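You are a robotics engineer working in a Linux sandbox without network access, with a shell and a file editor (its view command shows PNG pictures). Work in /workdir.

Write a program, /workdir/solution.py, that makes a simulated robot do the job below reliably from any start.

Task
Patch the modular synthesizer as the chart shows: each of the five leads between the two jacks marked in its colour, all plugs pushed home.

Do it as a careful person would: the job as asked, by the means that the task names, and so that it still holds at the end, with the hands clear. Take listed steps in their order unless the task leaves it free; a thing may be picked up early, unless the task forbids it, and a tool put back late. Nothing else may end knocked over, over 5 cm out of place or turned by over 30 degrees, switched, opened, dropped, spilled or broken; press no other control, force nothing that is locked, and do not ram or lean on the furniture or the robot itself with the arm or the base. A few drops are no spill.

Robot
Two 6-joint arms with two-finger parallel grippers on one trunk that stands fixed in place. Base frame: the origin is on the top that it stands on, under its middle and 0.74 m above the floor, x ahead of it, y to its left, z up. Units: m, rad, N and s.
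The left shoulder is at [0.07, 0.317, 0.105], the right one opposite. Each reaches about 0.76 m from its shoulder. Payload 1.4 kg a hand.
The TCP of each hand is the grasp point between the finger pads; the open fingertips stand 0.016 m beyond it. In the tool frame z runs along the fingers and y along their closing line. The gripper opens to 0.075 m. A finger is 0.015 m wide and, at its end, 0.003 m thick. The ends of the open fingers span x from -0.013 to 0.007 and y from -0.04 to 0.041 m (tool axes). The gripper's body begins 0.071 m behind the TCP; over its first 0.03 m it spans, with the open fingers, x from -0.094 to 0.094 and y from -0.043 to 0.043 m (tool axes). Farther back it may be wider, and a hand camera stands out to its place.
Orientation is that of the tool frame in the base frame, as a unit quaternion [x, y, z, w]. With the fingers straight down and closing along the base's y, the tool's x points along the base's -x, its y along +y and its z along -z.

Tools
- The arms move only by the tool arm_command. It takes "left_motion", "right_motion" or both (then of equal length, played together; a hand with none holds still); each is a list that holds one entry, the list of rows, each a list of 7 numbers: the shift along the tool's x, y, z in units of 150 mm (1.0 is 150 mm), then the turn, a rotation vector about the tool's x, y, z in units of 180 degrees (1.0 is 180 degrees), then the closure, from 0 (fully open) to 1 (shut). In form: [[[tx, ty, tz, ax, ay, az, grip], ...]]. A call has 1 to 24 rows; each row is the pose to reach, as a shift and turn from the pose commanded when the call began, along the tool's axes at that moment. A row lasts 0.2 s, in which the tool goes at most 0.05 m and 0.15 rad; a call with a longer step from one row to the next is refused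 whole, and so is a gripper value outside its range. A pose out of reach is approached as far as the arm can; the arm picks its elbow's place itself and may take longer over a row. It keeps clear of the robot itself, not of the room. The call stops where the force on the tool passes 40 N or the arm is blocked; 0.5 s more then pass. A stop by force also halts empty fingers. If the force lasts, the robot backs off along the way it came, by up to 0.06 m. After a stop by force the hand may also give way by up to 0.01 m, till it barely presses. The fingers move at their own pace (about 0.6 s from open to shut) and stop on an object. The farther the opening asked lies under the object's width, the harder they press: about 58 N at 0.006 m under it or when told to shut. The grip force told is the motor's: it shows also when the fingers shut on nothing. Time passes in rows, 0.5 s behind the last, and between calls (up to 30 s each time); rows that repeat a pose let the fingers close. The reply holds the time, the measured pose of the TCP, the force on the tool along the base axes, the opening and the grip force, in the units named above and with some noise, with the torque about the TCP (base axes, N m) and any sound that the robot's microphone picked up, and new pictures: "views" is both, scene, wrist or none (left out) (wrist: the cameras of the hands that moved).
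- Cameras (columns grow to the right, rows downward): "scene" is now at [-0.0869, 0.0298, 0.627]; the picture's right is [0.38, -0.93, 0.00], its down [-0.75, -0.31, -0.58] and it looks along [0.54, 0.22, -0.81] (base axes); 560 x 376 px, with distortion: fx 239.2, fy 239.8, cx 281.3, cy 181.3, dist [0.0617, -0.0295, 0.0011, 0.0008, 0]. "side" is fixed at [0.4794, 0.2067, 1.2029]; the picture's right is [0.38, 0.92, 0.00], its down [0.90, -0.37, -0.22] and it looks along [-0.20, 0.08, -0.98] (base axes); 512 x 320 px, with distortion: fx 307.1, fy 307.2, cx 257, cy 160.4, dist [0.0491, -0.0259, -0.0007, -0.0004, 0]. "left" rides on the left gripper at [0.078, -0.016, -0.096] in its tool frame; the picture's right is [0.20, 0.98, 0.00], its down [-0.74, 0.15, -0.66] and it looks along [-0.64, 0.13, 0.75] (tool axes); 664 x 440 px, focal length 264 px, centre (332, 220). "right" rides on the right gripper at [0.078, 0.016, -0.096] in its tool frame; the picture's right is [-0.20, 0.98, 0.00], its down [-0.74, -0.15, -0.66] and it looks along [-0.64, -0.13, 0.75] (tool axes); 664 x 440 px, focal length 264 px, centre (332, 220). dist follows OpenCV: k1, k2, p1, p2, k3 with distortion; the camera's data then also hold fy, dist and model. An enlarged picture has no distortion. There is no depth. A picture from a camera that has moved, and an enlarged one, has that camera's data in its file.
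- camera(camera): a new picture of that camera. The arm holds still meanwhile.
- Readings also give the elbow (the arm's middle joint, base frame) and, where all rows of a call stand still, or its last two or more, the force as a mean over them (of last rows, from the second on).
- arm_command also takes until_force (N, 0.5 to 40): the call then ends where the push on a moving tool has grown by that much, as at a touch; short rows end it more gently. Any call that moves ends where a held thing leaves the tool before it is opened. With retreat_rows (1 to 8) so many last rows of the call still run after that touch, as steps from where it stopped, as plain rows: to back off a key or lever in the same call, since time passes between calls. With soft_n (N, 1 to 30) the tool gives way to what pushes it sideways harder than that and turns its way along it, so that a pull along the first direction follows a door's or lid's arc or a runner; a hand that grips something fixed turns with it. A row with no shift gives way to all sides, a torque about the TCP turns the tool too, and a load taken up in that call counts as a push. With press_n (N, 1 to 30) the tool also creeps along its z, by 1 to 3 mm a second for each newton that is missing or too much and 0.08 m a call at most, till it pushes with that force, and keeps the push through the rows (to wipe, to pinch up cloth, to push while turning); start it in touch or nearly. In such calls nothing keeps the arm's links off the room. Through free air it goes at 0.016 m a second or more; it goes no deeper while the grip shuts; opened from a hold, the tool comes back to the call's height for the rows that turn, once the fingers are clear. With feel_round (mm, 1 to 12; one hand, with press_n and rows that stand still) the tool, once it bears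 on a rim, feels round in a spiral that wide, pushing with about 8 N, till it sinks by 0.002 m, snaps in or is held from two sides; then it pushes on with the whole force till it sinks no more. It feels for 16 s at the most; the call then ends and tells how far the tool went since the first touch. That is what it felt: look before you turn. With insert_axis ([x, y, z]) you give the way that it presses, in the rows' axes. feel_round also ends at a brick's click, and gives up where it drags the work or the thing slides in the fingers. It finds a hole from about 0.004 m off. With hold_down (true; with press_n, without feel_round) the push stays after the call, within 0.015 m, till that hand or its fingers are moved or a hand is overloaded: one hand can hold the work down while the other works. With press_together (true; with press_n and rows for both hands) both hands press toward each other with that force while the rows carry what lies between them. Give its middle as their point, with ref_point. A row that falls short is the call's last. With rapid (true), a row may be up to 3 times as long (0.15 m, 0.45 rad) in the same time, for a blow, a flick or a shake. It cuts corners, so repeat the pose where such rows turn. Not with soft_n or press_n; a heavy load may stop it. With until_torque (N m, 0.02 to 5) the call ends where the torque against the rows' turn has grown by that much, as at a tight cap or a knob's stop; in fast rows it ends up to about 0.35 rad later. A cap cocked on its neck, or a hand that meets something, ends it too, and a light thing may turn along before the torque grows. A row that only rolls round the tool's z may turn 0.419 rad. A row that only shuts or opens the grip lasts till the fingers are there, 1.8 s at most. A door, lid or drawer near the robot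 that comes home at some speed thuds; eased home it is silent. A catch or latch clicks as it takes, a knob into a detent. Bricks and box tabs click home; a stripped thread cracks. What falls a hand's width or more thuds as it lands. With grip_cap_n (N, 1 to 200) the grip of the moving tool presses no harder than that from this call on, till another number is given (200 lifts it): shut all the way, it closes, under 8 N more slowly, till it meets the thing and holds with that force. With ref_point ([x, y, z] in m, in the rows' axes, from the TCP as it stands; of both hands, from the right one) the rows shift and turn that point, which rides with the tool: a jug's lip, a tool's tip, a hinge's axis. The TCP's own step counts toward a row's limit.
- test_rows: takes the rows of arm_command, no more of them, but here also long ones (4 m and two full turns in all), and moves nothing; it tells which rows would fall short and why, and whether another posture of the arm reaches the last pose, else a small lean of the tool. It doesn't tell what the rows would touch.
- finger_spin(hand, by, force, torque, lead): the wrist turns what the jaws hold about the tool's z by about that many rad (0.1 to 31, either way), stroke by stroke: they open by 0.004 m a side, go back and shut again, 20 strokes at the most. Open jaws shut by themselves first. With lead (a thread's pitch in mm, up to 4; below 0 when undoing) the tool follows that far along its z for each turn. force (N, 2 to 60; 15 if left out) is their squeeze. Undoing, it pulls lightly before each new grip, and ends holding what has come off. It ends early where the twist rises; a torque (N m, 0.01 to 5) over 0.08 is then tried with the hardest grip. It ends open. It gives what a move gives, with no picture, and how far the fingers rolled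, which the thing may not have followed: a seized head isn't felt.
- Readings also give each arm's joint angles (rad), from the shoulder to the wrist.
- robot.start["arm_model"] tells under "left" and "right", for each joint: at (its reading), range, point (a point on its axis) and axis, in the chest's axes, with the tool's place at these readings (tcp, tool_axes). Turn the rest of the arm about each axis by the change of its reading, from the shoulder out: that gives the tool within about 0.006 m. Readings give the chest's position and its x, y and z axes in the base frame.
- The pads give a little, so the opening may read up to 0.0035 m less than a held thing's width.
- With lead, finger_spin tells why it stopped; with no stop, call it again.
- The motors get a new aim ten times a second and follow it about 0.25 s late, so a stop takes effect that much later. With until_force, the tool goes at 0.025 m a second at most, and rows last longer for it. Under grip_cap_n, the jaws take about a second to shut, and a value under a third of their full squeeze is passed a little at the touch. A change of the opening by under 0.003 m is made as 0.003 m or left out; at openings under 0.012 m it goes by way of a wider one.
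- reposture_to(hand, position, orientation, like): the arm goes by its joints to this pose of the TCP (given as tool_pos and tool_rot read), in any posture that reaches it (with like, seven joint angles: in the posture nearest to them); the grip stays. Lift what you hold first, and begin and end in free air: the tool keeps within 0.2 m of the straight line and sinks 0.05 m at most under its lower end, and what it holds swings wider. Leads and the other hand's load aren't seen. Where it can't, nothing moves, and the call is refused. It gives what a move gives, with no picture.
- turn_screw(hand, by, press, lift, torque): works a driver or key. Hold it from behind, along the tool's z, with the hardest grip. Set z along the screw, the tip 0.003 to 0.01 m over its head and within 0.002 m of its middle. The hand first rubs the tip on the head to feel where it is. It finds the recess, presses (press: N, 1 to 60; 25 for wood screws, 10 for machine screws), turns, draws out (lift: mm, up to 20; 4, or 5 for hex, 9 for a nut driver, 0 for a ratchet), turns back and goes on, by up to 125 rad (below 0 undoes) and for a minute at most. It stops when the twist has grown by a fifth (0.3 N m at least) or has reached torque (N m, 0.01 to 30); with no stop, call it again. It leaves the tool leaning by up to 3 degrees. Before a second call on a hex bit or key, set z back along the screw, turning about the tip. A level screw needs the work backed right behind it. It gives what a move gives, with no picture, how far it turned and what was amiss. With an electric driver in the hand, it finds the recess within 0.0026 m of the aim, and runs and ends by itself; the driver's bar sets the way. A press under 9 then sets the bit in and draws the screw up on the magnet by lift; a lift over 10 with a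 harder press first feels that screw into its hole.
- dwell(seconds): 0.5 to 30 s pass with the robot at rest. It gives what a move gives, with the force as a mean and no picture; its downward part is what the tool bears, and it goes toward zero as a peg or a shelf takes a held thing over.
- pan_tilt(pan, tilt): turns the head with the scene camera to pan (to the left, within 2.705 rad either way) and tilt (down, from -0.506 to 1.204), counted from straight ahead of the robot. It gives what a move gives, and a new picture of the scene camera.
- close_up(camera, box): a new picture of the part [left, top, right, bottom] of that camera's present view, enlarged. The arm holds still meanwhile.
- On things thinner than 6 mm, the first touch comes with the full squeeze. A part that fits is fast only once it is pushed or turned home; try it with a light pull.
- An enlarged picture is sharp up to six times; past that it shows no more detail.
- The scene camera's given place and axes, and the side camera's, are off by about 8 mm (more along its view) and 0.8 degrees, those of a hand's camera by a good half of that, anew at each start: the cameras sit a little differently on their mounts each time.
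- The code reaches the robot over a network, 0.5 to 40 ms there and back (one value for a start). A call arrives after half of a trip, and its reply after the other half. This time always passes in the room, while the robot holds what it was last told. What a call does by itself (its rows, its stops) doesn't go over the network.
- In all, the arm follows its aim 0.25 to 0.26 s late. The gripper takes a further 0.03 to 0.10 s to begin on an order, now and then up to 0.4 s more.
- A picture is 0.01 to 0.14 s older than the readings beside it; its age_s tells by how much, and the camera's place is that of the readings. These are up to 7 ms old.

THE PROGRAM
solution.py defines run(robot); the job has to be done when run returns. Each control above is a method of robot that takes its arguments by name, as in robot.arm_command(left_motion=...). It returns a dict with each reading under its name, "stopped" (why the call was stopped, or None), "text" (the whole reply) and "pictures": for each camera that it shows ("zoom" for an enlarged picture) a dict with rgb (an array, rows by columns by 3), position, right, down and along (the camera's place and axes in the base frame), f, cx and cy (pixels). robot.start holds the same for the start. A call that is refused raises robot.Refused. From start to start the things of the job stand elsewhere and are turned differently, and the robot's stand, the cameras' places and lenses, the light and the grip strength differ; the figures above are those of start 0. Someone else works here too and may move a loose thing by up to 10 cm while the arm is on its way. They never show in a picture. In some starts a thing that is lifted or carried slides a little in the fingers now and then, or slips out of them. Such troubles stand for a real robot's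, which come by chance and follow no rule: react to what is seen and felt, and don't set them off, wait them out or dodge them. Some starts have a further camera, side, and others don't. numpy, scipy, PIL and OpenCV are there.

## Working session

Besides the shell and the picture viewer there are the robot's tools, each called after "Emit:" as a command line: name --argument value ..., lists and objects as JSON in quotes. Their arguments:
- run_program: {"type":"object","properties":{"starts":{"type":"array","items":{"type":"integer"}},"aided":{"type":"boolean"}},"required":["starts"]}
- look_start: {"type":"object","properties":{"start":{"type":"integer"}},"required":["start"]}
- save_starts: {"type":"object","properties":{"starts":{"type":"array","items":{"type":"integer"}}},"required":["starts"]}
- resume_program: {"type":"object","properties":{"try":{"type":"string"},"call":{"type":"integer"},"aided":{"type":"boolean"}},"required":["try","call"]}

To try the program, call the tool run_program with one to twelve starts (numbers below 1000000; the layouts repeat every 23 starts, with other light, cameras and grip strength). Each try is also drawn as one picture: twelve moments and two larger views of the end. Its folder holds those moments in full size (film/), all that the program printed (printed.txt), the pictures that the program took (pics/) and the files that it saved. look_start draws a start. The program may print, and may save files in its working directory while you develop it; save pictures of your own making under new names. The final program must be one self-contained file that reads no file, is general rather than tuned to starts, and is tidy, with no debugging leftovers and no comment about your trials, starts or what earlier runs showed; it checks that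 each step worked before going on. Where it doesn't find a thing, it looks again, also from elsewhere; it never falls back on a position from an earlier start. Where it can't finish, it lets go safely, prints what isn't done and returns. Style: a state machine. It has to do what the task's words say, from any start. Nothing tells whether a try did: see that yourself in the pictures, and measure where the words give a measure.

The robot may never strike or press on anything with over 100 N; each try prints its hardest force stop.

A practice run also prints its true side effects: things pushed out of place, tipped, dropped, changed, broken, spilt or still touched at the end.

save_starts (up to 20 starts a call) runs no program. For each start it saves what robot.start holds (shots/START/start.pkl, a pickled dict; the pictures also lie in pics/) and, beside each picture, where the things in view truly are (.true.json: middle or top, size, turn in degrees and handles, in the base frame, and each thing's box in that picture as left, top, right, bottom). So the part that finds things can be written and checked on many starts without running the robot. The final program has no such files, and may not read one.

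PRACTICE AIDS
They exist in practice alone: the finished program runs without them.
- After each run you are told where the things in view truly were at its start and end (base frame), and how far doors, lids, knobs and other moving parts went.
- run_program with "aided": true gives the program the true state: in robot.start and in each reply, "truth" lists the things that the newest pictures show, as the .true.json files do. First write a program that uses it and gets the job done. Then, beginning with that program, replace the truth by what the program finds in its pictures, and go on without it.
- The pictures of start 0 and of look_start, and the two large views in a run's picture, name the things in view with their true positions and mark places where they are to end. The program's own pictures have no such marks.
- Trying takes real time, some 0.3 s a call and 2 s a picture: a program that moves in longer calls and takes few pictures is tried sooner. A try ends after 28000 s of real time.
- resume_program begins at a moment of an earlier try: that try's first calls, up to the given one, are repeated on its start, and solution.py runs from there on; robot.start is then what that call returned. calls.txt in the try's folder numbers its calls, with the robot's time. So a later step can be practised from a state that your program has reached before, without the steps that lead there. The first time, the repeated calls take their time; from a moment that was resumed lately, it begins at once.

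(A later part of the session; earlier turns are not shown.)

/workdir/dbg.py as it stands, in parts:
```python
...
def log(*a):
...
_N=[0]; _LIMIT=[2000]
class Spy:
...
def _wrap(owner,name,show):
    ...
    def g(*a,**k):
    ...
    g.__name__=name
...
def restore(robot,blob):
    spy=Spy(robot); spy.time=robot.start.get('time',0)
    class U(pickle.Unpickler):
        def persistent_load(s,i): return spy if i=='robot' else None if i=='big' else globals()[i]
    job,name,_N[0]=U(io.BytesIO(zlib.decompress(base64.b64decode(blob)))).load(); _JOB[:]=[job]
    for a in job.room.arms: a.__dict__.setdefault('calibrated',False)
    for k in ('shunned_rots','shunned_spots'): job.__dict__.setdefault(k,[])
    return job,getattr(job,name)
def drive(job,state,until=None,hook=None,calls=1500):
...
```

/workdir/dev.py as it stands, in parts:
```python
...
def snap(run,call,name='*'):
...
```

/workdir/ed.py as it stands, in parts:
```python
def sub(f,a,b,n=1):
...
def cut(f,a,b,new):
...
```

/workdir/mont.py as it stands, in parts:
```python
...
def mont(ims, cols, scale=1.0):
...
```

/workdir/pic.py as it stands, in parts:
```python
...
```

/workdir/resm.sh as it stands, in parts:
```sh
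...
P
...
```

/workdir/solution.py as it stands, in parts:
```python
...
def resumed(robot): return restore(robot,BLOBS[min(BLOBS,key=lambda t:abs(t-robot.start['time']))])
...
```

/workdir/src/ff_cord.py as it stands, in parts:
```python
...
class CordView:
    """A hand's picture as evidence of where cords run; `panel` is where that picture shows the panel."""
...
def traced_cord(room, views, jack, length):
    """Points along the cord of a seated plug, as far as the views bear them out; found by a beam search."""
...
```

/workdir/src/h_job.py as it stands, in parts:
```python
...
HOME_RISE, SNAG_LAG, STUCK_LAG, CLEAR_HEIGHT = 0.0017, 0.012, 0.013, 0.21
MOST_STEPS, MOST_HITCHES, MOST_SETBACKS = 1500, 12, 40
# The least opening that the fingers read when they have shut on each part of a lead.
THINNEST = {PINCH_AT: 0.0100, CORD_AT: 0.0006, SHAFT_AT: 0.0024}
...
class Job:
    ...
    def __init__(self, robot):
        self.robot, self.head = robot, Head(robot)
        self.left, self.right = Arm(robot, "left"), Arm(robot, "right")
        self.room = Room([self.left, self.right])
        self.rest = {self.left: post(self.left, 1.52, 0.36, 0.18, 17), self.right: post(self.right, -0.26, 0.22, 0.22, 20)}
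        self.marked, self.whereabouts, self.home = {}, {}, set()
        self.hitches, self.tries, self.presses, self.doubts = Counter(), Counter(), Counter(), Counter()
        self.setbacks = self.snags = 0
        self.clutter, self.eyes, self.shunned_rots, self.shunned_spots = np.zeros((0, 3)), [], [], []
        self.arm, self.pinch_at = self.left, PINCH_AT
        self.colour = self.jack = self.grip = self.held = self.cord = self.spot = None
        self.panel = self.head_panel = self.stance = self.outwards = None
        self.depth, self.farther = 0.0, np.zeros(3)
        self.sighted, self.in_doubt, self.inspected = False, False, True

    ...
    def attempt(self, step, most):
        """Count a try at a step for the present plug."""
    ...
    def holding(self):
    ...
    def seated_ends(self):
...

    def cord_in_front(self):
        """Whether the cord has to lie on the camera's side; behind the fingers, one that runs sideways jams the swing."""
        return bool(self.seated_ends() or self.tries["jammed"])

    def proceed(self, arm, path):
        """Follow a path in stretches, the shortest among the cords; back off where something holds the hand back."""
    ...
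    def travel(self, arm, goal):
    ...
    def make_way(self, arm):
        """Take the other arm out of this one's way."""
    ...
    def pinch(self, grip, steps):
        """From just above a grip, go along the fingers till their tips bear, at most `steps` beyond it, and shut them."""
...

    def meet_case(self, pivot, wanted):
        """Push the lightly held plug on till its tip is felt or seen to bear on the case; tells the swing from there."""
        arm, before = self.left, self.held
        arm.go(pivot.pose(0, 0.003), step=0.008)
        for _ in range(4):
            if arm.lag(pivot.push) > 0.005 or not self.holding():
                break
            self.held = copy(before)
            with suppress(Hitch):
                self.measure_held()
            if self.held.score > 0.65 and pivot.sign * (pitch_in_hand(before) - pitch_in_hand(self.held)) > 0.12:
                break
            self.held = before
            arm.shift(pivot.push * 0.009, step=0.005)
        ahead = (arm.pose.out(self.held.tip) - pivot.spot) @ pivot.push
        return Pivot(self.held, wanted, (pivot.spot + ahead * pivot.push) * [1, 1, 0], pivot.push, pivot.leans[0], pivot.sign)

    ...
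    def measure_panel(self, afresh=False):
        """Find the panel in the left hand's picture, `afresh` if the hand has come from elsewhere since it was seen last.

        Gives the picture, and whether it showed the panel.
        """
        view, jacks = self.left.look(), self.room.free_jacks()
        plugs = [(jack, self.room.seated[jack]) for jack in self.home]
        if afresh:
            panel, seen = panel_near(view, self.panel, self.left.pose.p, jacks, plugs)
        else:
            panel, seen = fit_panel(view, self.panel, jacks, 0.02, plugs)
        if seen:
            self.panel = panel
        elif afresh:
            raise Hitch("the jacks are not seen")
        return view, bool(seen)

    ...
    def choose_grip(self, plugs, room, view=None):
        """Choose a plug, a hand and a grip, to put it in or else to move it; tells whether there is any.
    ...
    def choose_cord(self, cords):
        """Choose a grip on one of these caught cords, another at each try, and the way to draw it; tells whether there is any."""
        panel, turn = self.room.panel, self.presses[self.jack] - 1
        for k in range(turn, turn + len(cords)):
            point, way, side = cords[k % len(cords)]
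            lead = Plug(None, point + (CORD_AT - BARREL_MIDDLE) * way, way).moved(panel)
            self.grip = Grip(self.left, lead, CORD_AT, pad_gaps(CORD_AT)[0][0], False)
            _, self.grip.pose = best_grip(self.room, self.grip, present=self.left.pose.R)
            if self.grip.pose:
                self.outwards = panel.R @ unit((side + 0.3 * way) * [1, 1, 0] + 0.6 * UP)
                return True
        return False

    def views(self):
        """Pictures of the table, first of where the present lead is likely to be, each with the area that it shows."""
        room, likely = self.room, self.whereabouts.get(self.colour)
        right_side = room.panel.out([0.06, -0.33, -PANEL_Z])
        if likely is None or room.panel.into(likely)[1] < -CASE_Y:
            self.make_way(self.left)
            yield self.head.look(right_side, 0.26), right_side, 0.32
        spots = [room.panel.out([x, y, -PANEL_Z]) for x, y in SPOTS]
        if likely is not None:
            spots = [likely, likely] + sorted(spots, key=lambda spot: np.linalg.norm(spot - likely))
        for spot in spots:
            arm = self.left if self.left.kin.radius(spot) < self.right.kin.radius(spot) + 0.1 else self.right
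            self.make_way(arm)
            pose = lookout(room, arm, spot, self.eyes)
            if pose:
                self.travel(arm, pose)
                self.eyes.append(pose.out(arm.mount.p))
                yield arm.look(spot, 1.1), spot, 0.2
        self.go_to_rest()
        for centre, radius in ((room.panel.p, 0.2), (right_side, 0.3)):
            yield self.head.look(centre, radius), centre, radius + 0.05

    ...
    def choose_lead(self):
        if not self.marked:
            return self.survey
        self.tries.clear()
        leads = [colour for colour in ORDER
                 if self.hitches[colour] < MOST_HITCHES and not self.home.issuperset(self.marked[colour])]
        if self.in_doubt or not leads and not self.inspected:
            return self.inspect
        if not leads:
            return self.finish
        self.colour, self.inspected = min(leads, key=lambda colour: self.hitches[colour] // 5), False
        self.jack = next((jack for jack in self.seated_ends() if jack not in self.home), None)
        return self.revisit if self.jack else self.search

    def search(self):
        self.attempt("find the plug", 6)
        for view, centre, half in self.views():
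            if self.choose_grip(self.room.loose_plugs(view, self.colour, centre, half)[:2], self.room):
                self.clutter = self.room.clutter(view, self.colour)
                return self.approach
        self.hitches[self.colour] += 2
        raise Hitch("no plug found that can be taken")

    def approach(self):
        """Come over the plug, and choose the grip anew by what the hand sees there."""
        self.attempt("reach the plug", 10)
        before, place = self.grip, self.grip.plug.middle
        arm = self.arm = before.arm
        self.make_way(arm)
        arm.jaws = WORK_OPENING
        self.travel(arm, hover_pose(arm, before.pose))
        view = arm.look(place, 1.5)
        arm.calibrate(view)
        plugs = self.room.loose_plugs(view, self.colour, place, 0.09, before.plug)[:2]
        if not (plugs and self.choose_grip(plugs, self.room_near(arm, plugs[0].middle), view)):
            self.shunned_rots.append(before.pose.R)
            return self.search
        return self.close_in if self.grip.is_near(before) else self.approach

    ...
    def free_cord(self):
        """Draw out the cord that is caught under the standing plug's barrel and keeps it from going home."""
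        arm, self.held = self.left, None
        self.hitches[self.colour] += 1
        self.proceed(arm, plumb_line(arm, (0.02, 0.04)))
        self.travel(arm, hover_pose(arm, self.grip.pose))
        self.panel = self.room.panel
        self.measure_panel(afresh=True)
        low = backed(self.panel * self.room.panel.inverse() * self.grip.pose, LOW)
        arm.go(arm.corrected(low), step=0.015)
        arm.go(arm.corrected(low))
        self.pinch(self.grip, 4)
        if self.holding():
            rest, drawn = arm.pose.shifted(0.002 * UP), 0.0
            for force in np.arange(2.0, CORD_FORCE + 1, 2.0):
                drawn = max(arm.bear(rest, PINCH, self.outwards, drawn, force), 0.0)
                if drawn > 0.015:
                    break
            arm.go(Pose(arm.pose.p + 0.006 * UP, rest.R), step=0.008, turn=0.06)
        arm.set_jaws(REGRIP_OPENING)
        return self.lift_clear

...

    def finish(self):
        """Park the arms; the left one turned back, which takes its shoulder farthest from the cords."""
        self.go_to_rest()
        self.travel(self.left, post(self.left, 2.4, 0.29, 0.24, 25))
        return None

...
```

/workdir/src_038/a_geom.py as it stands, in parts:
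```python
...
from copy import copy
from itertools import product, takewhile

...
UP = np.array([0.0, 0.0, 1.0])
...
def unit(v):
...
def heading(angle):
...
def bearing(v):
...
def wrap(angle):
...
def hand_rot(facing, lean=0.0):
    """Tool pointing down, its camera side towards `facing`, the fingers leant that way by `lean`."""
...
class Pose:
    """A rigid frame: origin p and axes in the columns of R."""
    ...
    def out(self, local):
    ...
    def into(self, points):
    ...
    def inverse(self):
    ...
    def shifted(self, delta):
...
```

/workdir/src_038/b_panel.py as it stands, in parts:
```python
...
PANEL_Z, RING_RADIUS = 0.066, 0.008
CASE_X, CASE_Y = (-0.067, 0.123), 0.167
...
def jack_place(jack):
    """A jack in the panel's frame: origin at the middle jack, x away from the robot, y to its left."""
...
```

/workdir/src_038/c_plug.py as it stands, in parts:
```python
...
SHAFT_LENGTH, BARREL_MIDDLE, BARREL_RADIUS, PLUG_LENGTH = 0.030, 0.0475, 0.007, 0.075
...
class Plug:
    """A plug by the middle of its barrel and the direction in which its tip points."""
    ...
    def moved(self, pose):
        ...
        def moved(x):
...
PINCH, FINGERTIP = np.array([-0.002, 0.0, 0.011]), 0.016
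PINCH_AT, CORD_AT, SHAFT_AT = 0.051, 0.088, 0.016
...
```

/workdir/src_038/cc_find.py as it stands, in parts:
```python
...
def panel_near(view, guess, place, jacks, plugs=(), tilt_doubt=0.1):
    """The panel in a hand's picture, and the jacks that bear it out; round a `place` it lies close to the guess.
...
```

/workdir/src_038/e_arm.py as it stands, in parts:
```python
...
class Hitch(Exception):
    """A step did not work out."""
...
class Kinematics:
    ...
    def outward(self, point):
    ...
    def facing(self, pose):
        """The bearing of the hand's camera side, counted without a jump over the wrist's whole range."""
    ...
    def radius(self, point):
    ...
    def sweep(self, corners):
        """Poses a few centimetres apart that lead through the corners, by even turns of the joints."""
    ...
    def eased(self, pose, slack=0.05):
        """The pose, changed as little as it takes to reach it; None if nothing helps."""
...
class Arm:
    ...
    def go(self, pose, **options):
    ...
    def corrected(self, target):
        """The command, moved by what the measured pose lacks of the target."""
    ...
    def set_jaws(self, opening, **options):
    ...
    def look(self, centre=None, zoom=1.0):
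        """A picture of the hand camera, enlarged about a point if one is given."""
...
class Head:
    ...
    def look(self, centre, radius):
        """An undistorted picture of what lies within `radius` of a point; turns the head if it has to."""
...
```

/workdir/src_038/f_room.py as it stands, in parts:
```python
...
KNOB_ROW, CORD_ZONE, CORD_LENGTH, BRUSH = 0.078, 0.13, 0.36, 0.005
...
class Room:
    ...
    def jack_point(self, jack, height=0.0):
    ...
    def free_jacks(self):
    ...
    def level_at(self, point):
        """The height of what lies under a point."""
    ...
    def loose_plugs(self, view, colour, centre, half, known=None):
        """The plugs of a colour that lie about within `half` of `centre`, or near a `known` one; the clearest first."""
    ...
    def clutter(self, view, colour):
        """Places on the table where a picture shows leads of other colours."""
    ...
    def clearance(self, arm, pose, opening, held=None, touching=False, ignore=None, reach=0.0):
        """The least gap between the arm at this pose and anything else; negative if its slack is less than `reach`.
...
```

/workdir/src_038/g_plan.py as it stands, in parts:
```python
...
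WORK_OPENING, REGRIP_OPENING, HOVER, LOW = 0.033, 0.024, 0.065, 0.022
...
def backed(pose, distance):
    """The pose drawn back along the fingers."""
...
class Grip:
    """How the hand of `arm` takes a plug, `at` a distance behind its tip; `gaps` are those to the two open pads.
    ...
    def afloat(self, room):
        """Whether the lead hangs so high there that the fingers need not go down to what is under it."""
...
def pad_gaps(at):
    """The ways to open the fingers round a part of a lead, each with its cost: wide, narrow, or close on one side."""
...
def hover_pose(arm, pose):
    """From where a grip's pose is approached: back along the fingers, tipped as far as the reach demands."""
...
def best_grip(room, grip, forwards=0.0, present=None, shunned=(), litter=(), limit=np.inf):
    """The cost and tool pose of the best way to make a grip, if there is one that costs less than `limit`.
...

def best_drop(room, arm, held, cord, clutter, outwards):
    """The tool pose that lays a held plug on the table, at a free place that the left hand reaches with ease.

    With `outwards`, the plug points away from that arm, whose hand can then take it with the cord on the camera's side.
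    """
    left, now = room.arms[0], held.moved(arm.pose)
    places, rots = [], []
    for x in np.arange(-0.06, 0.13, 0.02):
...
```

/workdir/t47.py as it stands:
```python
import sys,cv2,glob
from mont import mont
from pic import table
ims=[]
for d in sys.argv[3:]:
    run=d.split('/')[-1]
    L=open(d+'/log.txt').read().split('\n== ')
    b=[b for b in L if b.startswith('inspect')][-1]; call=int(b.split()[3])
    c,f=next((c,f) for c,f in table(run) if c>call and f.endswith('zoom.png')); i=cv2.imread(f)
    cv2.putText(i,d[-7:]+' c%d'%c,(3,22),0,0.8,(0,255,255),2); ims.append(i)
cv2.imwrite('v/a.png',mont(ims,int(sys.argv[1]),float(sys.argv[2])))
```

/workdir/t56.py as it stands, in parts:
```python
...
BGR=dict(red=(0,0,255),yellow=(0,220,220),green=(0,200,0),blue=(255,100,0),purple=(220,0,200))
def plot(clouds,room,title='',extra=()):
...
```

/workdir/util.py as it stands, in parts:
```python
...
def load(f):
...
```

View /workdir/v/a.png

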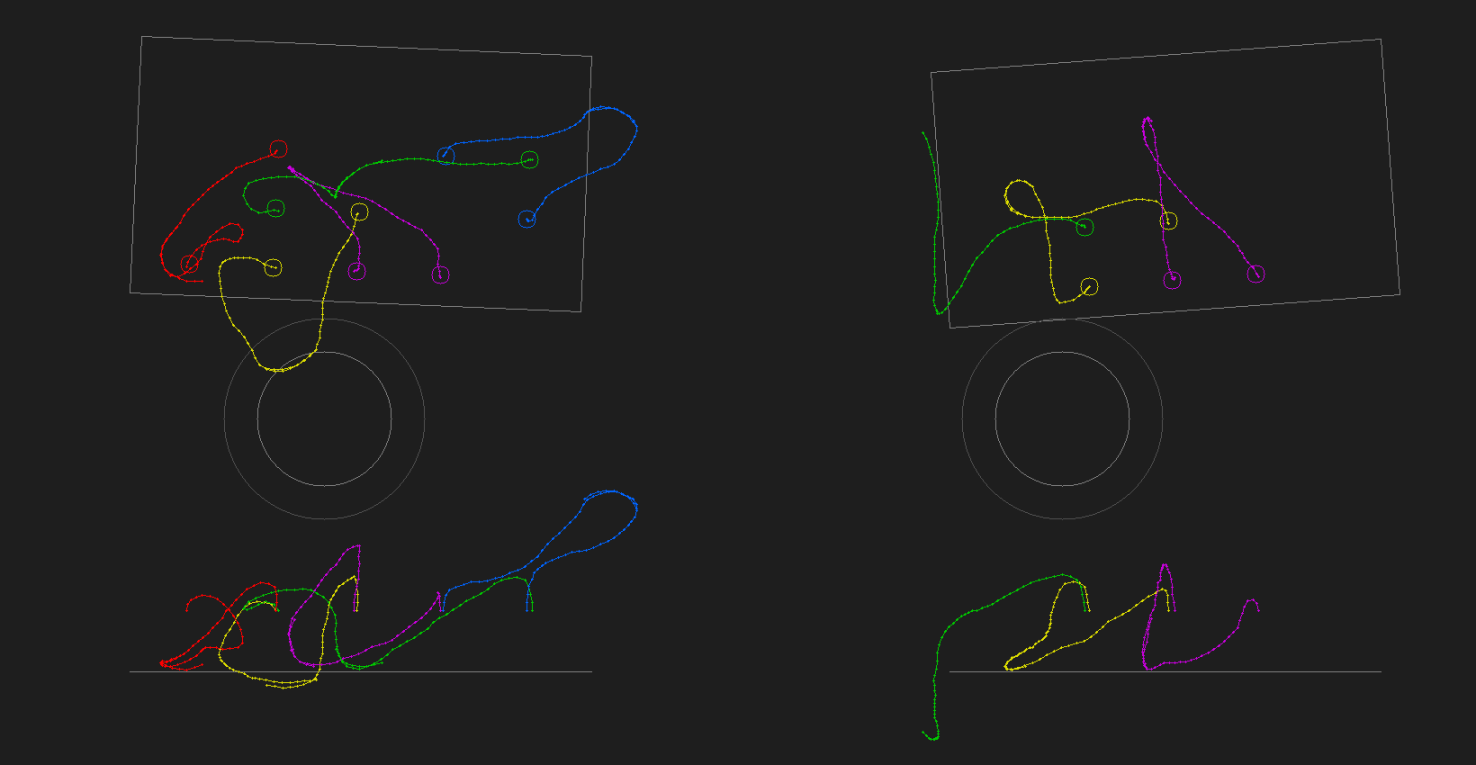

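```bash
cd /workdir && for d in runs/038_start*; do echo -n "$d: "; awk '/^== /{ if(ins){printf "%s%d ", c, n}; ins=($2=="search"); c=substr($3,1,1); n=0 } /loose/{n++} END{print ""}' $d/log.txt; done; for d in runs/038_start*; do echo -n "$d: "; grep HITCH $d/log.txt | sort | uniq -c | tr '\n' ';'; echo; done
```

```text
runs/038_start34: y1 y1 p1 p1 g3 g1 b1 b1 r2 r2 
runs/038_start35: y1 y1 p1 p1 g2 g1 b1 b1 b2 r2 r1 
runs/038_start38: y1 y1 y1 y1 p1 p1 p1 g2 g1 b1 b1 r3 r2 
runs/038_start39: y10 y5 y2 p1 p1 p1 g2 g1 b1 b1 r2 r1 
runs/038_start40: y1 y1 p1 p1 g2 g3 g1 b1 b1 r3 r11 r9 r9 r9 
runs/038_start41: y1 y1 p1 p1 p1 g2 g1 b1 b1 r2 r2 
runs/038_start43: y1 y1 p1 p1 p1 g2 g1 g3 g1 g1 g1 g1 g3 g0 g2 g2 g2 g1 g2 g2 g0 g2 g1 g2 g11 b1 b1 r2 r1 g2 g2 g2 g1 g2 
runs/038_start44: y1 y1 p1 p1 g2 g1 b1 b1 r2 r1 r1 
runs/038_start45: y1 y1 p1 p1 g2 g1 b1 b1 r6 r1 
runs/038_start46: y1 y1 p1 p1 p1 g2 g1 b1 b1 r2 r1 
runs/038_start47: y1 y1 p1 p1 g2 g1 b1 b1 r2 r1 
runs/038_start55: y1 y2 y1 y1 p1 p1 g2 g1 b1 b1 r2 r1 
runs/038_start34: 
runs/038_start35:       3 HITCH SNAG;
runs/038_start38:       1 HITCH the plug has slipped;
runs/038_start39:       1 HITCH SNAG;      1 HITCH no plug found that can be taken;      1 HITCH too many tries to meet the jack;
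runs/038_start40:       4 HITCH no plug found that can be taken;      1 HITCH no plug seen in the hand;      1 HITCH row 1 : the force on the tool passed its limit at 40 N (the readings are from after the stop); the commanded pose is now the measured one;
runs/038_start41:       1 HITCH row 1 : the held thing left the tool; the commanded pose is now the measured one;      1 HITCH the plug has slipped;
runs/038_start43:       1 HITCH no plug found that can be taken;      1 HITCH row 2 : the held thing left the tool; the commanded pose is now the measured one;      1 HITCH row 3 : the held thing left the tool; the commanded pose is now the measured one;      1 HITCH the plug has slipped;      2 HITCH too many tries to find the plug;      3 HITCH too many tries to reach the plug;
runs/038_start44:       1 HITCH row 1 : the held thing left the tool; the commanded pose is now the measured one;
runs/038_start45: 
runs/038_start46:       1 HITCH SNAG;
runs/038_start47: 
runs/038_start55:       1 HITCH no plug seen in the hand;
```

```bash
cd /workdir && for d in runs/038_start*; do echo -n "$d: "; awk '/^== choose_lead/{ if(n)printf "%s%d/%d ", c, n, s; n=0; s=0} /^== approach/{n++; c=substr($3,1,1)} /^== search/{s++} END{print ""}' $d/log.txt; done; cat ed.py
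```

```text
runs/038_start34: y1/1 y1/1 p2/1 p1/1 g1/1 g1/1 b1/1 b1/1 r1/1 r1/1 
runs/038_start35: y2/1 y1/1 p2/1 p1/1 g1/1 g1/1 b1/1 b1/1 b1/1 r1/1 r1/1 
runs/038_start38: y1/1 y3/3 p1/1 p1/1 p1/1 g1/1 g1/1 b1/1 b1/1 r1/1 r1/1 
runs/038_start39: y2/1 y1/1 p1/1 p1/1 p1/1 g1/1 g1/1 b1/1 b1/1 r1/1 r1/1 
runs/038_start40: y1/1 y1/1 p2/1 p1/1 g1/1 g1/1 g1/1 b1/1 b1/1 r1/1 r1/2 
runs/038_start41: y1/1 y1/1 p1/1 p1/1 p1/1 g1/1 g1/1 b1/1 b1/1 r1/1 r1/1 
runs/038_start43: y2/1 y1/1 p2/1 p1/1 p1/1 g1/1 g1/1 g8/7 g6/7 g7/4 b1/1 b1/1 r1/1 r1/1 g2/1 g11/1 g11/1 g11/1 
runs/038_start44: y2/1 y1/1 p1/1 p1/1 g1/1 g2/1 b1/1 b1/1 r1/1 r1/1 r1/1 
runs/038_start45: y1/1 y1/1 p1/1 p1/1 g1/1 g1/1 b3/1 b1/1 r3/1 r1/1 
runs/038_start46: y2/1 y1/1 p3/1 p1/1 p1/1 g1/1 g1/1 b1/1 b1/1 r1/1 r3/1 
runs/038_start47: y1/1 y1/1 p3/1 p1/1 g1/1 g1/1 b1/1 b1/1 r1/1 r1/1 
runs/038_start55: y1/1 y1/1 y2/2 p2/1 p1/1 g1/1 g3/1 b2/1 b1/1 r1/1 r1/1 
def sub(f,a,b,n=1):
    f='/workdir/src/'+f+'.py' if '.' not in f else f
    s=open(f).read(); assert s.count(a)>=1,(f,a)
    assert n==0 or s.count(a)==n,(f,a,s.count(a))
    open(f,'w').write(s.replace(a,b))
def cut(f,a,b,new):
    f='/workdir/src/'+f+'.py' if '.' not in f else f
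    s=open(f).read(); i=s.index(a); j=s.index(b,i) if b else len(s); open(f,'w').write(s[:i]+new+s[j:])
```

```bash
cd /workdir && cat > e1.py <<'E'
exec(open('ed.py').read())
sub('a_geom','from itertools import product, takewhile','from itertools import islice, product, takewhile')
sub('g_plan','''def best_drop(''','''def cord_grip(arm, point, way, gaps):
    """A grip on a cord that runs along `way` through a point."""
    return Grip(arm, Plug(None, point + (CORD_AT - BARREL_MIDDLE) * way, way), CORD_AT, gaps, False)


def haul_path(room, grip, top, length, turn, twist, reach):
    """Poses that carry a gripped cord, `length` from the `top` of its plug, up, round that plug and down at `reach` from it.

    While the cord goes round by `turn`, the hand turns by `twist`, or as far as it can. None if there is no room.
    """
    arm, offset = grip.arm, (grip.point - top) * [1, 1, 0]
    high, near = top[2] + np.clip(0.6 * length, 0.03, 0.09), min(np.linalg.norm(offset), 0.55 * length)

    def pose(share, radius, height):
        point = top * [1, 1, 0] + radius * heading(bearing(offset) + share * turn) + height * UP
        R = hand_rot(np.clip(arm.kin.facing(grip.pose) + share * twist, *(arm.kin.outward(point) + np.radians([72, 288]))))
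        return arm.kin.eased(Pose(point - R @ PINCH, R))

    corners = [grip.pose, backed(grip.pose, 0.01), pose(0, np.linalg.norm(offset), max(grip.point[2] + 0.01, 0.13))]
    corners += [pose(share, near, high) for share in np.linspace(0, 1, 5)] + [pose(1, reach, (high + 0.13) / 2)]
    if not all(corners):
        return None
    path = arm.kin.sweep(corners)
    if min(room.clearance(arm, pose, 0.004, touching=True) for pose in path) < 0:
        return None
    lower = (pose(1, reach, height) for height in np.arange((high + 0.13) / 2 - 0.02, room.level_at(path[-1].p) + 0.05, -0.02))
    return path + list(takewhile(lambda low: low and room.clearance(arm, low, REGRIP_OPENING) > 0.008, lower))


def best_haul(room, arm, cords, goals, shunned):
    """The best grip on a traced cord, far from its plug and off the `shunned` points, and the path on which to carry it.

    `goals` tells for each jack whose cord may be taken the bearing that it is to pass and the place that it is to go to.
    """
    points, options = np.concatenate([np.linspace(cord[:-1], cord[1:], 6).reshape(-1, 3) for cord in cords.values()]), []
    for jack, (gaps, narrow) in product(goals, pad_gaps(CORD_AT)[:2]):
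        for k in range(7, len(cords[jack]) - 2, 2):
            tried = sum(np.linalg.norm(cords[jack][k] - point) < 0.025 for point in shunned)
            options.append((8 * (CORD_LENGTH - k * CORD_STEP) + narrow + 0.8 * tried, jack, k, gaps))
    best = (np.inf, None, None)
    for cost, jack, k, gaps in sorted(options):
        if cost >= best[0]:
            break
        cord, (via, place), length = cords[jack], goals[jack], k * CORD_STEP
        turn = wrap(bearing(place - cord[0]) - via) - wrap(bearing(cord[k] - cord[0]) - via)
        twist, grip = turn * max(1 - (length / 0.2) ** 2, 0), cord_grip(arm, cord[k], unit(cord[k + 2] - cord[k - 2]), gaps)
        own = np.linalg.norm(points[:, None] - cord[k - 5:k + 6], axis=2).min(axis=1) < 0.006
        effort, grip.pose = best_grip(room, grip, present=hand_rot(arm.kin.outward(cord[k]) + np.pi - twist / 2),
                                      litter=points[~own & (points[:, 2] > cord[k, 2] - 0.015)], limit=best[0] - cost)
        path = grip.pose and haul_path(room, grip, cord[0], length, turn, twist,
                                       min(0.75 * length, np.linalg.norm((place - cord[0])[:2])))
        best = (cost + effort, grip, path) if path else best
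    return best[1:]


def best_drop(''')
sub('h_job','''            lead = Plug(None, point + (CORD_AT - BARREL_MIDDLE) * way, way).moved(panel)
            self.grip = Grip(self.left, lead, CORD_AT, pad_gaps(CORD_AT)[0][0], False)
''','''            self.grip = cord_grip(self.left, panel.out(point), panel.R @ way, pad_gaps(CORD_AT)[0][0])
''')
sub('h_job','''MOST_STEPS, MOST_HITCHES, MOST_SETBACKS = 1500, 12, 40
''','''MOST_STEPS, MOST_HITCHES, MOST_SETBACKS, MOST_HAULS = 1500, 12, 40, 7
# Within this distance of its axis and below this height, a cord may touch the left arm's foot.
FOOT_ROOM, FOOT_HEIGHT = 0.066, 0.16
''')
sub('h_job','''        self.setbacks = self.snags = 0
''','''        self.hauls, self.missed_points, self.haul_way = Counter(), [], None
        self.setbacks = self.snags = 0
''')
sub('h_job','''    def cord_in_front(self):''','''    def home_plugs(self):
        return [(jack, self.room.seated[jack]) for jack in self.home]

    def may_fetch(self):
        return bool(self.seated_ends()) and self.hauls[self.colour] < MOST_HAULS

    def cord_in_front(self):''')
sub('h_job','''        view, jacks = self.left.look(), self.room.free_jacks()
        plugs = [(jack, self.room.seated[jack]) for jack in self.home]
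''','''        view, jacks, plugs = self.left.look(), self.room.free_jacks(), self.home_plugs()
''')
sub('h_job','''    def meet_case(self''','''    def take_cord(self):
        """Come down to the chosen grip on a cord, guided by the panel as it is seen from over there, and shut the fingers."""
        arm, grip, self.panel = self.left, self.grip, self.room.panel
        self.travel(arm, hover_pose(arm, grip.pose))
        with suppress(Hitch):
            self.measure_panel(afresh=True)
        low = backed(self.panel * self.room.panel.inverse() * grip.pose, LOW)
        arm.go(arm.corrected(low), step=0.015)
        arm.go(arm.corrected(low))
        self.pinch(grip, 0 if grip.afloat(self.room) else 4)

    def meet_case(self''')
cut('h_job','''        self.travel(arm, hover_pose(arm, self.grip.pose))
        self.panel = self.room.panel
''','''        if self.holding():
            rest, drawn''','''        self.take_cord()
''')
sub('h_job','''    def views(self):''','''    def trace_cords(self, direction):
        """The cords of the plugs that are home, from the left hand's views on both sides of a bearing from its foot."""
        arm, room, views = self.left, self.room, []
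        self.make_way(arm)
        self.arm, arm.jaws = arm, 0.012
        for side, (aside, reach) in product((1, -1), ((70, 0.2), (55, 0.27), (40, 0.2), (25, 0.27))):
            towards = direction + side * np.radians(aside)
            pose = arm.kin.eased(Pose(arm.kin.base + reach * heading(towards) + 0.25 * UP, hand_rot(towards + side * 1.22)), 0.06)
            if pose and room.clearance(arm, pose, arm.jaws) > 0.015:
                self.travel(arm, pose)
                view = arm.look()
                panel, seen = panel_near(view, room.panel, room.panel.out([0, 0.06 * side, 0]), room.free_jacks(), self.home_plugs())
                if seen:
                    views.append(CordView(room, arm, view, panel))
        if len(views) < 4:
            raise Hitch("the cords are not seen well")
        return {jack: traced_cord(room, views, jack, 0.2 if self.home.issuperset(self.marked[colour]) else CORD_LENGTH)
                for jack, colour in self.home_plugs()}

    def choose_haul(self, cords, goals):
        """Choose where to take one of the traced cords and how to carry it; tells whether there is any way."""
        self.grip, self.haul_way = best_haul(self.room, self.left, cords, goals, self.missed_points)
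        return bool(self.grip)

    def views(self):''')
sub('h_job','''        if not leads:
            return self.finish
''','''        if not leads:
            return self.tidy if self.home and self.hauls["foot"] < MOST_HAULS else self.finish
''')
sub('h_job','''        self.attempt("find the plug", 6)
        for view, centre, half in self.views():
            if self.choose_grip(self.room.loose_plugs(view, self.colour, centre, half)[:2], self.room):
                self.clutter = self.room.clutter(view, self.colour)
                return self.approach
''','''        self.attempt("find the plug", 6)
        for view, centre, half in islice(self.views(), 4 if self.may_fetch() else None):
            if self.choose_grip(self.room.loose_plugs(view, self.colour, centre, half)[:2], self.room):
                self.clutter = self.room.clutter(view, self.colour)
                return self.approach
        if self.may_fetch():
            return self.fetch
''')
sub('h_job','''        self.attempt("reach the plug", 10)
''','''        self.attempt("reach the plug", 10)
        if self.may_fetch() and self.tries["reach the plug"] > 4 + self.tries["move the plug"]:
            return self.fetch
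''')
sub('h_job','''    def approach(self):''','''    def fetch(self):
        """Where a lead's loose plug cannot be taken, choose how to draw it beside the case by its cord."""
        room, kin, jack = self.room, self.left.kin, self.seated_ends()[0]
        self.hauls[self.colour] += 1
        likely = self.whereabouts.get(self.colour, room.panel.p)
        cords = self.trace_cords(np.clip(kin.outward(room.jack_point(jack) + likely - kin.base), -0.5, 0.5))
        side = np.sign(jack_place(jack)[1] + 0.4 * room.panel.into(cords[jack][-1])[1])
        place = room.panel.out([0.02, side * (CASE_Y + 0.12), -PANEL_Z])
        self.whereabouts[self.colour], self.eyes = room.panel.out([0.02, side * (CASE_Y + 0.06), -PANEL_Z]), []
        if not self.choose_haul(cords, {jack: (bearing(place - cords[jack][0]), place)}):
            self.whereabouts[self.colour] = cords[jack][-1] * [1, 1, 0]
            raise Hitch("the cord cannot be taken")
        return self.haul

    def haul(self):
        """Take a cord so lightly that it slips rather than pulls, carry it to its new place and let go."""
        arm, self.inspected = self.left, False
        arm.jaws = self.grip.opening
        self.take_cord()
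        if self.holding():
            arm.set_jaws(0.0, grip_cap_n=3)
            offset = arm.aim.p - self.grip.pose.p
            with suppress(Hitch):
                self.proceed(arm, [pose.shifted(offset * 0.8 ** k) for k, pose in enumerate(self.haul_way)])
        else:
            self.missed_points.append(self.grip.point)
        arm.set_jaws(REGRIP_OPENING, grip_cap_n=200)
        return self.lift_clear

    def approach(self):''')
sub('h_job','''    def finish(self):''','''    def tidy(self):
        """See whether the loop of a cord hangs against the left arm's foot; if so, choose how to lay it over backwards."""
        room, kin = self.room, self.left.kin
        self.hauls["foot"] += 1
        cords = self.trace_cords(0.0)
        gaps = {jack: min(kin.radius(point) + (point[2] > FOOT_HEIGHT) for point in cord) for jack, cord in cords.items()}
        for colour in {room.seated[jack] for jack, gap in gaps.items() if gap < FOOT_ROOM}:
            goals = {}
            for jack, other in (self.marked[colour], self.marked[colour][::-1]):
                along = bearing(room.jack_point(other) - room.jack_point(jack))
                away = heading(along + np.pi / 2) * np.sign(np.sin(kin.outward(room.jack_point(jack)) - along))
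                if jack in cords:
                    goals[jack] = along, room.jack_point(jack) + 0.11 * away
            if self.choose_haul(cords, goals):
                return self.haul
        return self.finish

    def finish(self):''')
sub('dbg.py',"    for k in ('shunned_rots','shunned_spots'): job.__dict__.setdefault(k,[])\n","    for k in ('shunned_rots','shunned_spots','missed_points'): job.__dict__.setdefault(k,[])\n    job.__dict__.setdefault('hauls',Counter())\n")
E
python3 e1.py
cat >> dbg.py <<'E'
def _cords(r,j,d):
    pickle.dump({k:v for k,v in r.items()},open('cords_%d.pkl'%_N[0],'wb'))
    log('      cords',*['%s%s n%d r%.3f'%(j.room.seated[k][0],k,len(c),min(j.left.kin.radius(p)+(p[2]>FOOT_HEIGHT) for p in c)) for k,c in r.items()])
_wrap(Job,'trace_cords',_cords)
_wrap(globals(),'best_haul',lambda r,*a: log('      haul',r[0] and (r[0].point.round(3),r[0].plug.axis.round(2),np.round(np.array(r[0].gaps)*1e3),r[0].pose.R[:,2].round(2),int(np.degrees(bearing(r[0].pose.R[:,0]))),len(r[1]),r[1][-1].p.round(3),int(np.degrees(bearing(r[1][-1].R[:,0]))))))
E
cat > t60.py <<'E'
from dev import *
from t56 import plot,BGR
T=pickle.load(open('v/traces.pkl','rb')); ims=[]
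for cords,(src,c,n) in zip(T,(('038_start41',1315,'finish'),('038_start43',725,'search'))):
    job=snap(src,c,n); job.hauls=Counter(); job.missed_points=[]; job.trace_cords=lambda d:(print('dir',d),cords)[1]; room=job.room
    for rep in range(3):
        t=time.time(); s=job.tidy() if n=='finish' else job.fetch(); g=job.grip
        print(s.__name__,'%.1fs'%(time.time()-t),g.point,g.plug.axis,g.gaps,g.pose.R[:,2],np.degrees(bearing(g.pose.R[:,0])),g.afloat(room))
        if rep==0:
            for p in job.haul_way: print('   ',p.out(PINCH).round(3),p.R[:,2].round(2),int(np.degrees(job.left.kin.facing(p))))
        ex=[];cl={}
        for j,path in cords.items():
            col=room.seated[j]; ex+=[(a,b,BGR[col]) for a,b in zip(path,path[1:])]
        P=[g.point]+[p.out(PINCH) for p in job.haul_way]
        ex+=[(a,b,(255,255,255)) for a,b in zip(P,P[1:])]
        ex+=[(p.out(PINCH),p.out(PINCH+[0.01,0,0]),(255,255,0)) for p in job.haul_way]
        ims.append(plot(cl,room,'',ex)); job.missed_points.append(g.point)
cv2.imwrite('v/a.png',mont(ims,3,0.6))
E
python3 t60.py
```

```text
dir 0.0
haul 3.5s [0.1395 0.3724 0.0701] [-0.8917 -0.3582 -0.2767] (0.0143, 0.0143) [ 0.2006 -0.2316 -0.9519] -163.8927211566217 True
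    [0.138 0.374 0.076] [ 0.2  -0.23 -0.95] 196
    [0.138 0.374 0.084] [ 0.16 -0.2  -0.97] 195
    [0.138 0.374 0.093] [ 0.12 -0.16 -0.98] 195
    [0.138 0.374 0.102] [ 0.09 -0.12 -0.99] 195
    [0.139 0.373 0.111] [ 0.07 -0.07 -1.  ] 195
    [0.139 0.373 0.121] [ 0.05 -0.02 -1.  ] 195
    [0.14  0.373 0.13 ] [ 0.04  0.03 -1.  ] 196
    [0.142 0.374 0.14 ] [ 0.11  0.07 -0.99] 195
    [0.143 0.375 0.151] [ 0.17  0.12 -0.98] 195
    [0.143 0.375 0.162] [ 0.23  0.16 -0.96] 195
    [0.143 0.375 0.174] [ 0.29  0.21 -0.93] 194
    [0.14  0.366 0.174] [ 0.33  0.23 -0.92] 203
    [0.138 0.358 0.174] [ 0.36  0.25 -0.9 ] 211
    [0.137 0.35  0.174] [ 0.39  0.28 -0.88] 221
    [0.137 0.343 0.174] [ 0.42  0.3  -0.86] 230
    [0.137 0.337 0.175] [ 0.45  0.32 -0.83] 240
    [0.138 0.331 0.175] [ 0.48  0.34 -0.81] 250
    [0.144 0.323 0.174] [ 0.49  0.31 -0.81] 256
    [0.15  0.315 0.174] [ 0.5   0.28 -0.82] 262
    [0.156 0.308 0.174] [ 0.51  0.25 -0.82] 267
    [0.162 0.301 0.174] [ 0.52  0.22 -0.83] 272
    [0.166 0.294 0.174] [ 0.52  0.18 -0.83] 277
    [0.171 0.289 0.174] [ 0.52  0.15 -0.84] 281
    [0.178 0.292 0.175] [ 0.49  0.15 -0.86] 283
    [0.185 0.295 0.176] [ 0.45  0.14 -0.88] 284
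    [0.193 0.299 0.176] [ 0.41  0.13 -0.9 ] 286
    [0.2   0.302 0.176] [ 0.37  0.12 -0.92] 288
    [0.208 0.306 0.175] [ 0.33  0.11 -0.94] 289
    [0.216 0.311 0.173] [ 0.29  0.1  -0.95] 291
    [0.217 0.321 0.173] [ 0.28  0.12 -0.95] 295
    [0.218 0.332 0.173] [ 0.26  0.13 -0.96] 298
    [0.217 0.343 0.173] [ 0.24  0.14 -0.96] 302
    [0.216 0.353 0.173] [ 0.22  0.15 -0.96] 306
    [0.215 0.364 0.173] [ 0.21  0.16 -0.97] 310
    [0.22  0.368 0.168] [ 0.17  0.13 -0.98] 310
    [0.225 0.372 0.163] [ 0.13  0.09 -0.99] 311
    [0.231 0.375 0.157] [ 0.08  0.06 -0.99] 311
    [0.236 0.378 0.151] [ 0.04  0.03 -1.  ] 311
    [0.235 0.378 0.131] [ 0.  0. -1.] 311
dir 0.0
haul 3.7s [0.1576 0.2977 0.105 ] [-0.6512  0.1653 -0.7407] (0.0143, 0.0143) [-0.0527 -0.1288 -0.9903] 157.75489978949201 True
dir 0.0
haul 4.6s [0.1914 0.2826 0.1337] [-0.8303  0.4569 -0.3191] (0.005, 0.005) [ 0.4643 -0.2555 -0.848 ] 151.174650945971 True
dir 0.4067066497341526
haul 0.8s [0.1374 0.3912 0.0856] [-0.0856  0.2629 -0.961 ] (0.0143, 0.0143) [ 0.0094  0.2755 -0.9613] -91.96016902712785 True
    [0.137 0.39  0.091] [ 0.01  0.28 -0.96] 268
    [0.136 0.389 0.101] [-0.    0.21 -0.98] 267
    [0.136 0.388 0.11 ] [-0.01  0.14 -0.99] 267
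    [0.137 0.389 0.12 ] [-0.01  0.07 -1.  ] 267
    [0.137 0.391 0.13 ] [-0.  0. -1.] 268
    [0.142 0.391 0.14 ] [ 0.04  0.06 -1.  ] 268
    [0.146 0.389 0.15 ] [ 0.08  0.12 -0.99] 268
    [0.149 0.387 0.16 ] [ 0.13  0.18 -0.97] 268
    [0.152 0.384 0.171] [ 0.18  0.24 -0.96] 269
    [0.154 0.38  0.181] [ 0.23  0.29 -0.93] 270
    [0.156 0.375 0.192] [ 0.28  0.33 -0.9 ] 270
    [0.156 0.369 0.203] [ 0.33  0.38 -0.87] 272
    [0.162 0.372 0.203] [ 0.32  0.35 -0.88] 270
    [0.168 0.375 0.203] [ 0.31  0.33 -0.89] 269
    [0.174 0.377 0.203] [ 0.3   0.31 -0.9 ] 268
    [0.18  0.379 0.203] [ 0.29  0.28 -0.91] 266
    [0.186 0.38  0.203] [ 0.28  0.26 -0.92] 265
    [0.193 0.381 0.202] [ 0.27  0.24 -0.93] 264
    [0.206 0.381 0.202] [ 0.28  0.22 -0.93] 262
    [0.207 0.388 0.195] [ 0.24  0.2  -0.95] 261
    [0.207 0.395 0.188] [ 0.19  0.17 -0.97] 261
    [0.206 0.402 0.181] [ 0.15  0.14 -0.98] 260
    [0.206 0.408 0.173] [ 0.11  0.11 -0.99] 260
    [0.204 0.414 0.166] [ 0.07  0.08 -0.99] 260
    [0.203 0.414 0.146] [ 0.  0. -1.] 260
    [0.203 0.414 0.126] [ 0.  0. -1.] 260
    [0.203 0.414 0.106] [ 0.  0. -1.] 260
    [0.203 0.414 0.086] [ 0.  0. -1.] 260
    [0.203 0.414 0.066] [ 0.  0. -1.] 260
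dir 0.42828644566522067
haul 0.7s [0.1585 0.3746 0.1068] [-0.8131  0.483  -0.3249] (0.0143, 0.0143) [ 0.  0. -1.] 149.28872476613967 True
dir 0.42828644566522067
haul 0.7s [0.1876 0.3552 0.1143] [-0.709   0.6368 -0.3031] (0.0143, 0.0143) [ 0.  0. -1.] 138.0729318639921 True
```

```bash
cd /workdir && cat > exp/haul.py <<'E'
def run(robot):
    job,state=resumed(robot)
    if state.__name__=='finish': drive(job,job.tidy,hook=peek,calls=700)
    else: drive(job,state,hook=peek,calls=700,until=lambda j,n: n=='withdraw')
E
./resm.sh haul 038_start41:1315 038_start43:725
```

```text
runs/038_start41/state_1315_finish.pkl 1340.4
runs/038_start43/state_725_search.pkl 737.4
```

Emit:
resume_program --try "038_start41" --call 1315 --aided true

```text
start 41: the program ran to its end; ended at 1683 s after 365 calls; force stops 0; side effects: ms yellow lead is still touched; picture: runs/041_start41/film.png
truly, at the start (base frame, m): red patch lead middle [0.323, 0.813, 0.003]; red patch plug middle [0.295, 0.691, 0.007], turned 160.0 degrees; red patch plug middle [0.258, 0.706, 0.007], turned 160.0 degrees; yellow patch lead middle [0.28, -0.253, 0.003]; yellow patch plug middle [0.265, -0.129, 0.007], turned -1.0 degrees; yellow patch plug middle [0.305, -0.131, 0.007], turned 74.0 degrees; green patch lead middle [0.417, 0.816, 0.003]; green patch plug middle [0.395, 0.693, 0.007], turned 163.0 degrees; green patch plug middle [0.358, 0.706, 0.007], turned 163.0 degrees; blue patch lead middle [0.324, -0.151, 0.003]; blue patch plug middle [0.332, -0.027, 0.007], turned -23.0 degrees; blue patch plug middle [0.365, -0.049, 0.007], turned -34.0 degrees; purple patch lead middle [0.444, -0.219, 0.003]; purple patch plug middle [0.417, -0.097, 0.007], turned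 5.0 degrees; purple patch plug middle [0.457, -0.095, 0.007], turned 5.0 degrees; maple block middle [0.66, 0.01, 0.135], turned 90.0 degrees
truly, at the end (base frame, m): red patch lead middle [0.204, 0.377, 0.092]; red patch plug middle [0.258, 0.335, 0.074], turned 92.0 degrees; red patch plug middle [0.173, 0.401, 0.074], turned -116.0 degrees; yellow patch lead middle [0.209, 0.331, 0.166]; yellow patch plug middle [0.212, 0.275, 0.074], turned -81.0 degrees; yellow patch plug middle [0.171, 0.339, 0.074], turned 118.0 degrees; green patch lead middle [0.238, 0.265, 0.108]; green patch plug middle [0.215, 0.337, 0.074], turned 63.0 degrees; green patch plug middle [0.251, 0.15, 0.074], turned 20.0 degrees; blue patch lead middle [0.256, 0.13, 0.157]; blue patch plug middle [0.253, 0.211, 0.074], turned -89.0 degrees; blue patch plug middle [0.207, 0.151, 0.074], turned 112.0 degrees; purple patch lead middle [0.207, 0.277, 0.112]; purple patch plug middle [0.168, 0.277, 0.074], turned -128.0 degrees; purple patch plug middle [0.165, 0.215, 0.074], turned -81.0 degrees; modular synthesizer middle [0.238, 0.274, 0.04], turned -92.0 degrees
seated 10 home 10 hitches 5
```

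```bash
cd /workdir; grep -E "^==|HITCH|cords|haul|cpu" runs/041_start41/log.txt | cut -c1-260; python3 t47.py 1 1 runs/041_start41; ls runs/041_start41/pics | grep -v json | tr '\n' ' '
```

```text
== tidy red call 1315 t1340
      cords g(4, 0) n34 r0.169 y(1, 2) n34 r0.044 y(2, 1) n34 r0.045 g(1, 1) n34 r0.157 b(3, 0) n34 r0.213 r(0, 2) n2 r0.151 p(2, 2) n34 r0.111 r(1, 0) n34 r0.135 p(3, 2) n34 r0.135 b(4, 1) n34 r0.210
      haul (array([0.139, 0.373, 0.069]), array([-0.89, -0.37, -0.26]), array([14., 14.]), array([ 0.2 , -0.23, -0.95]), -163, 39, array([0.237, 0.376, 0.142]), -48)
      cpu 25
== haul red call 1369 t1392
== lift_clear red call 1432 t1463
HITCH SNAG
== shed red call 1438 t1467
HITCH SNAG
== shed red call 1444 t1473
HITCH SNAG
== shed red call 1450 t1478
== lift_clear red call 1450 t1478
HITCH SNAG
== shed red call 1456 t1482
HITCH SNAG
== shed red call 1461 t1488
== lift_clear red call 1464 t1490
HITCH SNAG
== shed red call 1469 t1494
HITCH SNAG
== shed red call 1474 t1499
HITCH SNAG
== shed red call 1478 t1502
HITCH SNAG
== shed red call 1484 t1508
== lift_clear red call 1484 t1508
HITCH SNAG
== shed red call 1490 t1512
HITCH SNAG
== shed red call 1498 t1520
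== lift_clear red call 1501 t1523
HITCH SNAG
== shed red call 1506 t1527
HITCH SNAG
== shed red call 1511 t1532
HITCH SNAG
== shed red call 1515 t1536
HITCH SNAG
== shed red call 1521 t1541
== lift_clear red call 1521 t1541
HITCH SNAG
== shed red call 1527 t1545
HITCH SNAG
== shed red call 1534 t1553
== lift_clear red call 1537 t1555
HITCH SNAG
== shed red call 1543 t1560
HITCH SNAG
== shed red call 1548 t1565
HITCH SNAG
== shed red call 1553 t1570
HITCH SNAG
== shed red call 1559 t1575
== lift_clear red call 1559 t1575
HITCH SNAG
== shed red call 1565 t1579
HITCH SNAG
== shed red call 1573 t1588
== lift_clear red call 1577 t1592
HITCH SNAG
== shed red call 1581 t1594
HITCH SNAG
== shed red call 1586 t1600
HITCH SNAG
== shed red call 1590 t1603
HITCH SNAG
== shed red call 1597 t1609
== lift_clear red call 1597 t1609
HITCH SNAG
== shed red call 1603 t1613
HITCH SNAG
== shed red call 1609 t1620
== lift_clear red call 1611 t1621
HITCH SNAG
== shed red call 1616 t1625
HITCH SNAG
== shed red call 1621 t1630
HITCH SNAG
== shed red call 1625 t1634
HITCH SNAG
== shed red call 1630 t1638
== lift_clear red call 1630 t1638
HITCH SNAG
== shed red call 1636 t1642
HITCH SNAG
== shed red call 1643 t1650
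== lift_clear red call 1645 t1652
HITCH SNAG
== shed red call 1650 t1655
HITCH SNAG
== shed red call 1655 t1661
HITCH SNAG
== shed red call 1660 t1665
HITCH SNAG
== shed red call 1666 t1670
== lift_clear red call 1666 t1670
HITCH SNAG
== shed red call 1672 t1675
HITCH SNAG
1381_zoom.png 1384_left.png 1386_left.png 1392_left.png 1397_left.png 1417_left.png 1424_left.png 1430_left.png 1435_left.png 1454_left.png 1505_zoom.png 1523_zoom.png 1537_zoom.png 1558_zoom.png 1574_zoom.png 1595_zoom.png 1611_zoom.png 1634_zoom.png 1650_zoom.png 1672_zoom.png 1685_zoom.png 1705_zoom.png 1720_zoom.png 1742_zoom.png Traceback (most recent call last):
  File "/workdir/t47.py", line 8, in <module>
    b=[b for b in L if b.startswith('inspect')][-1]; call=int(b.split()[3])
      ~~~~~~~~~~~~~~~~~~~~~~~~~~~~~~~~~~~~~~~~~^^^^
IndexError: list index out of range
```

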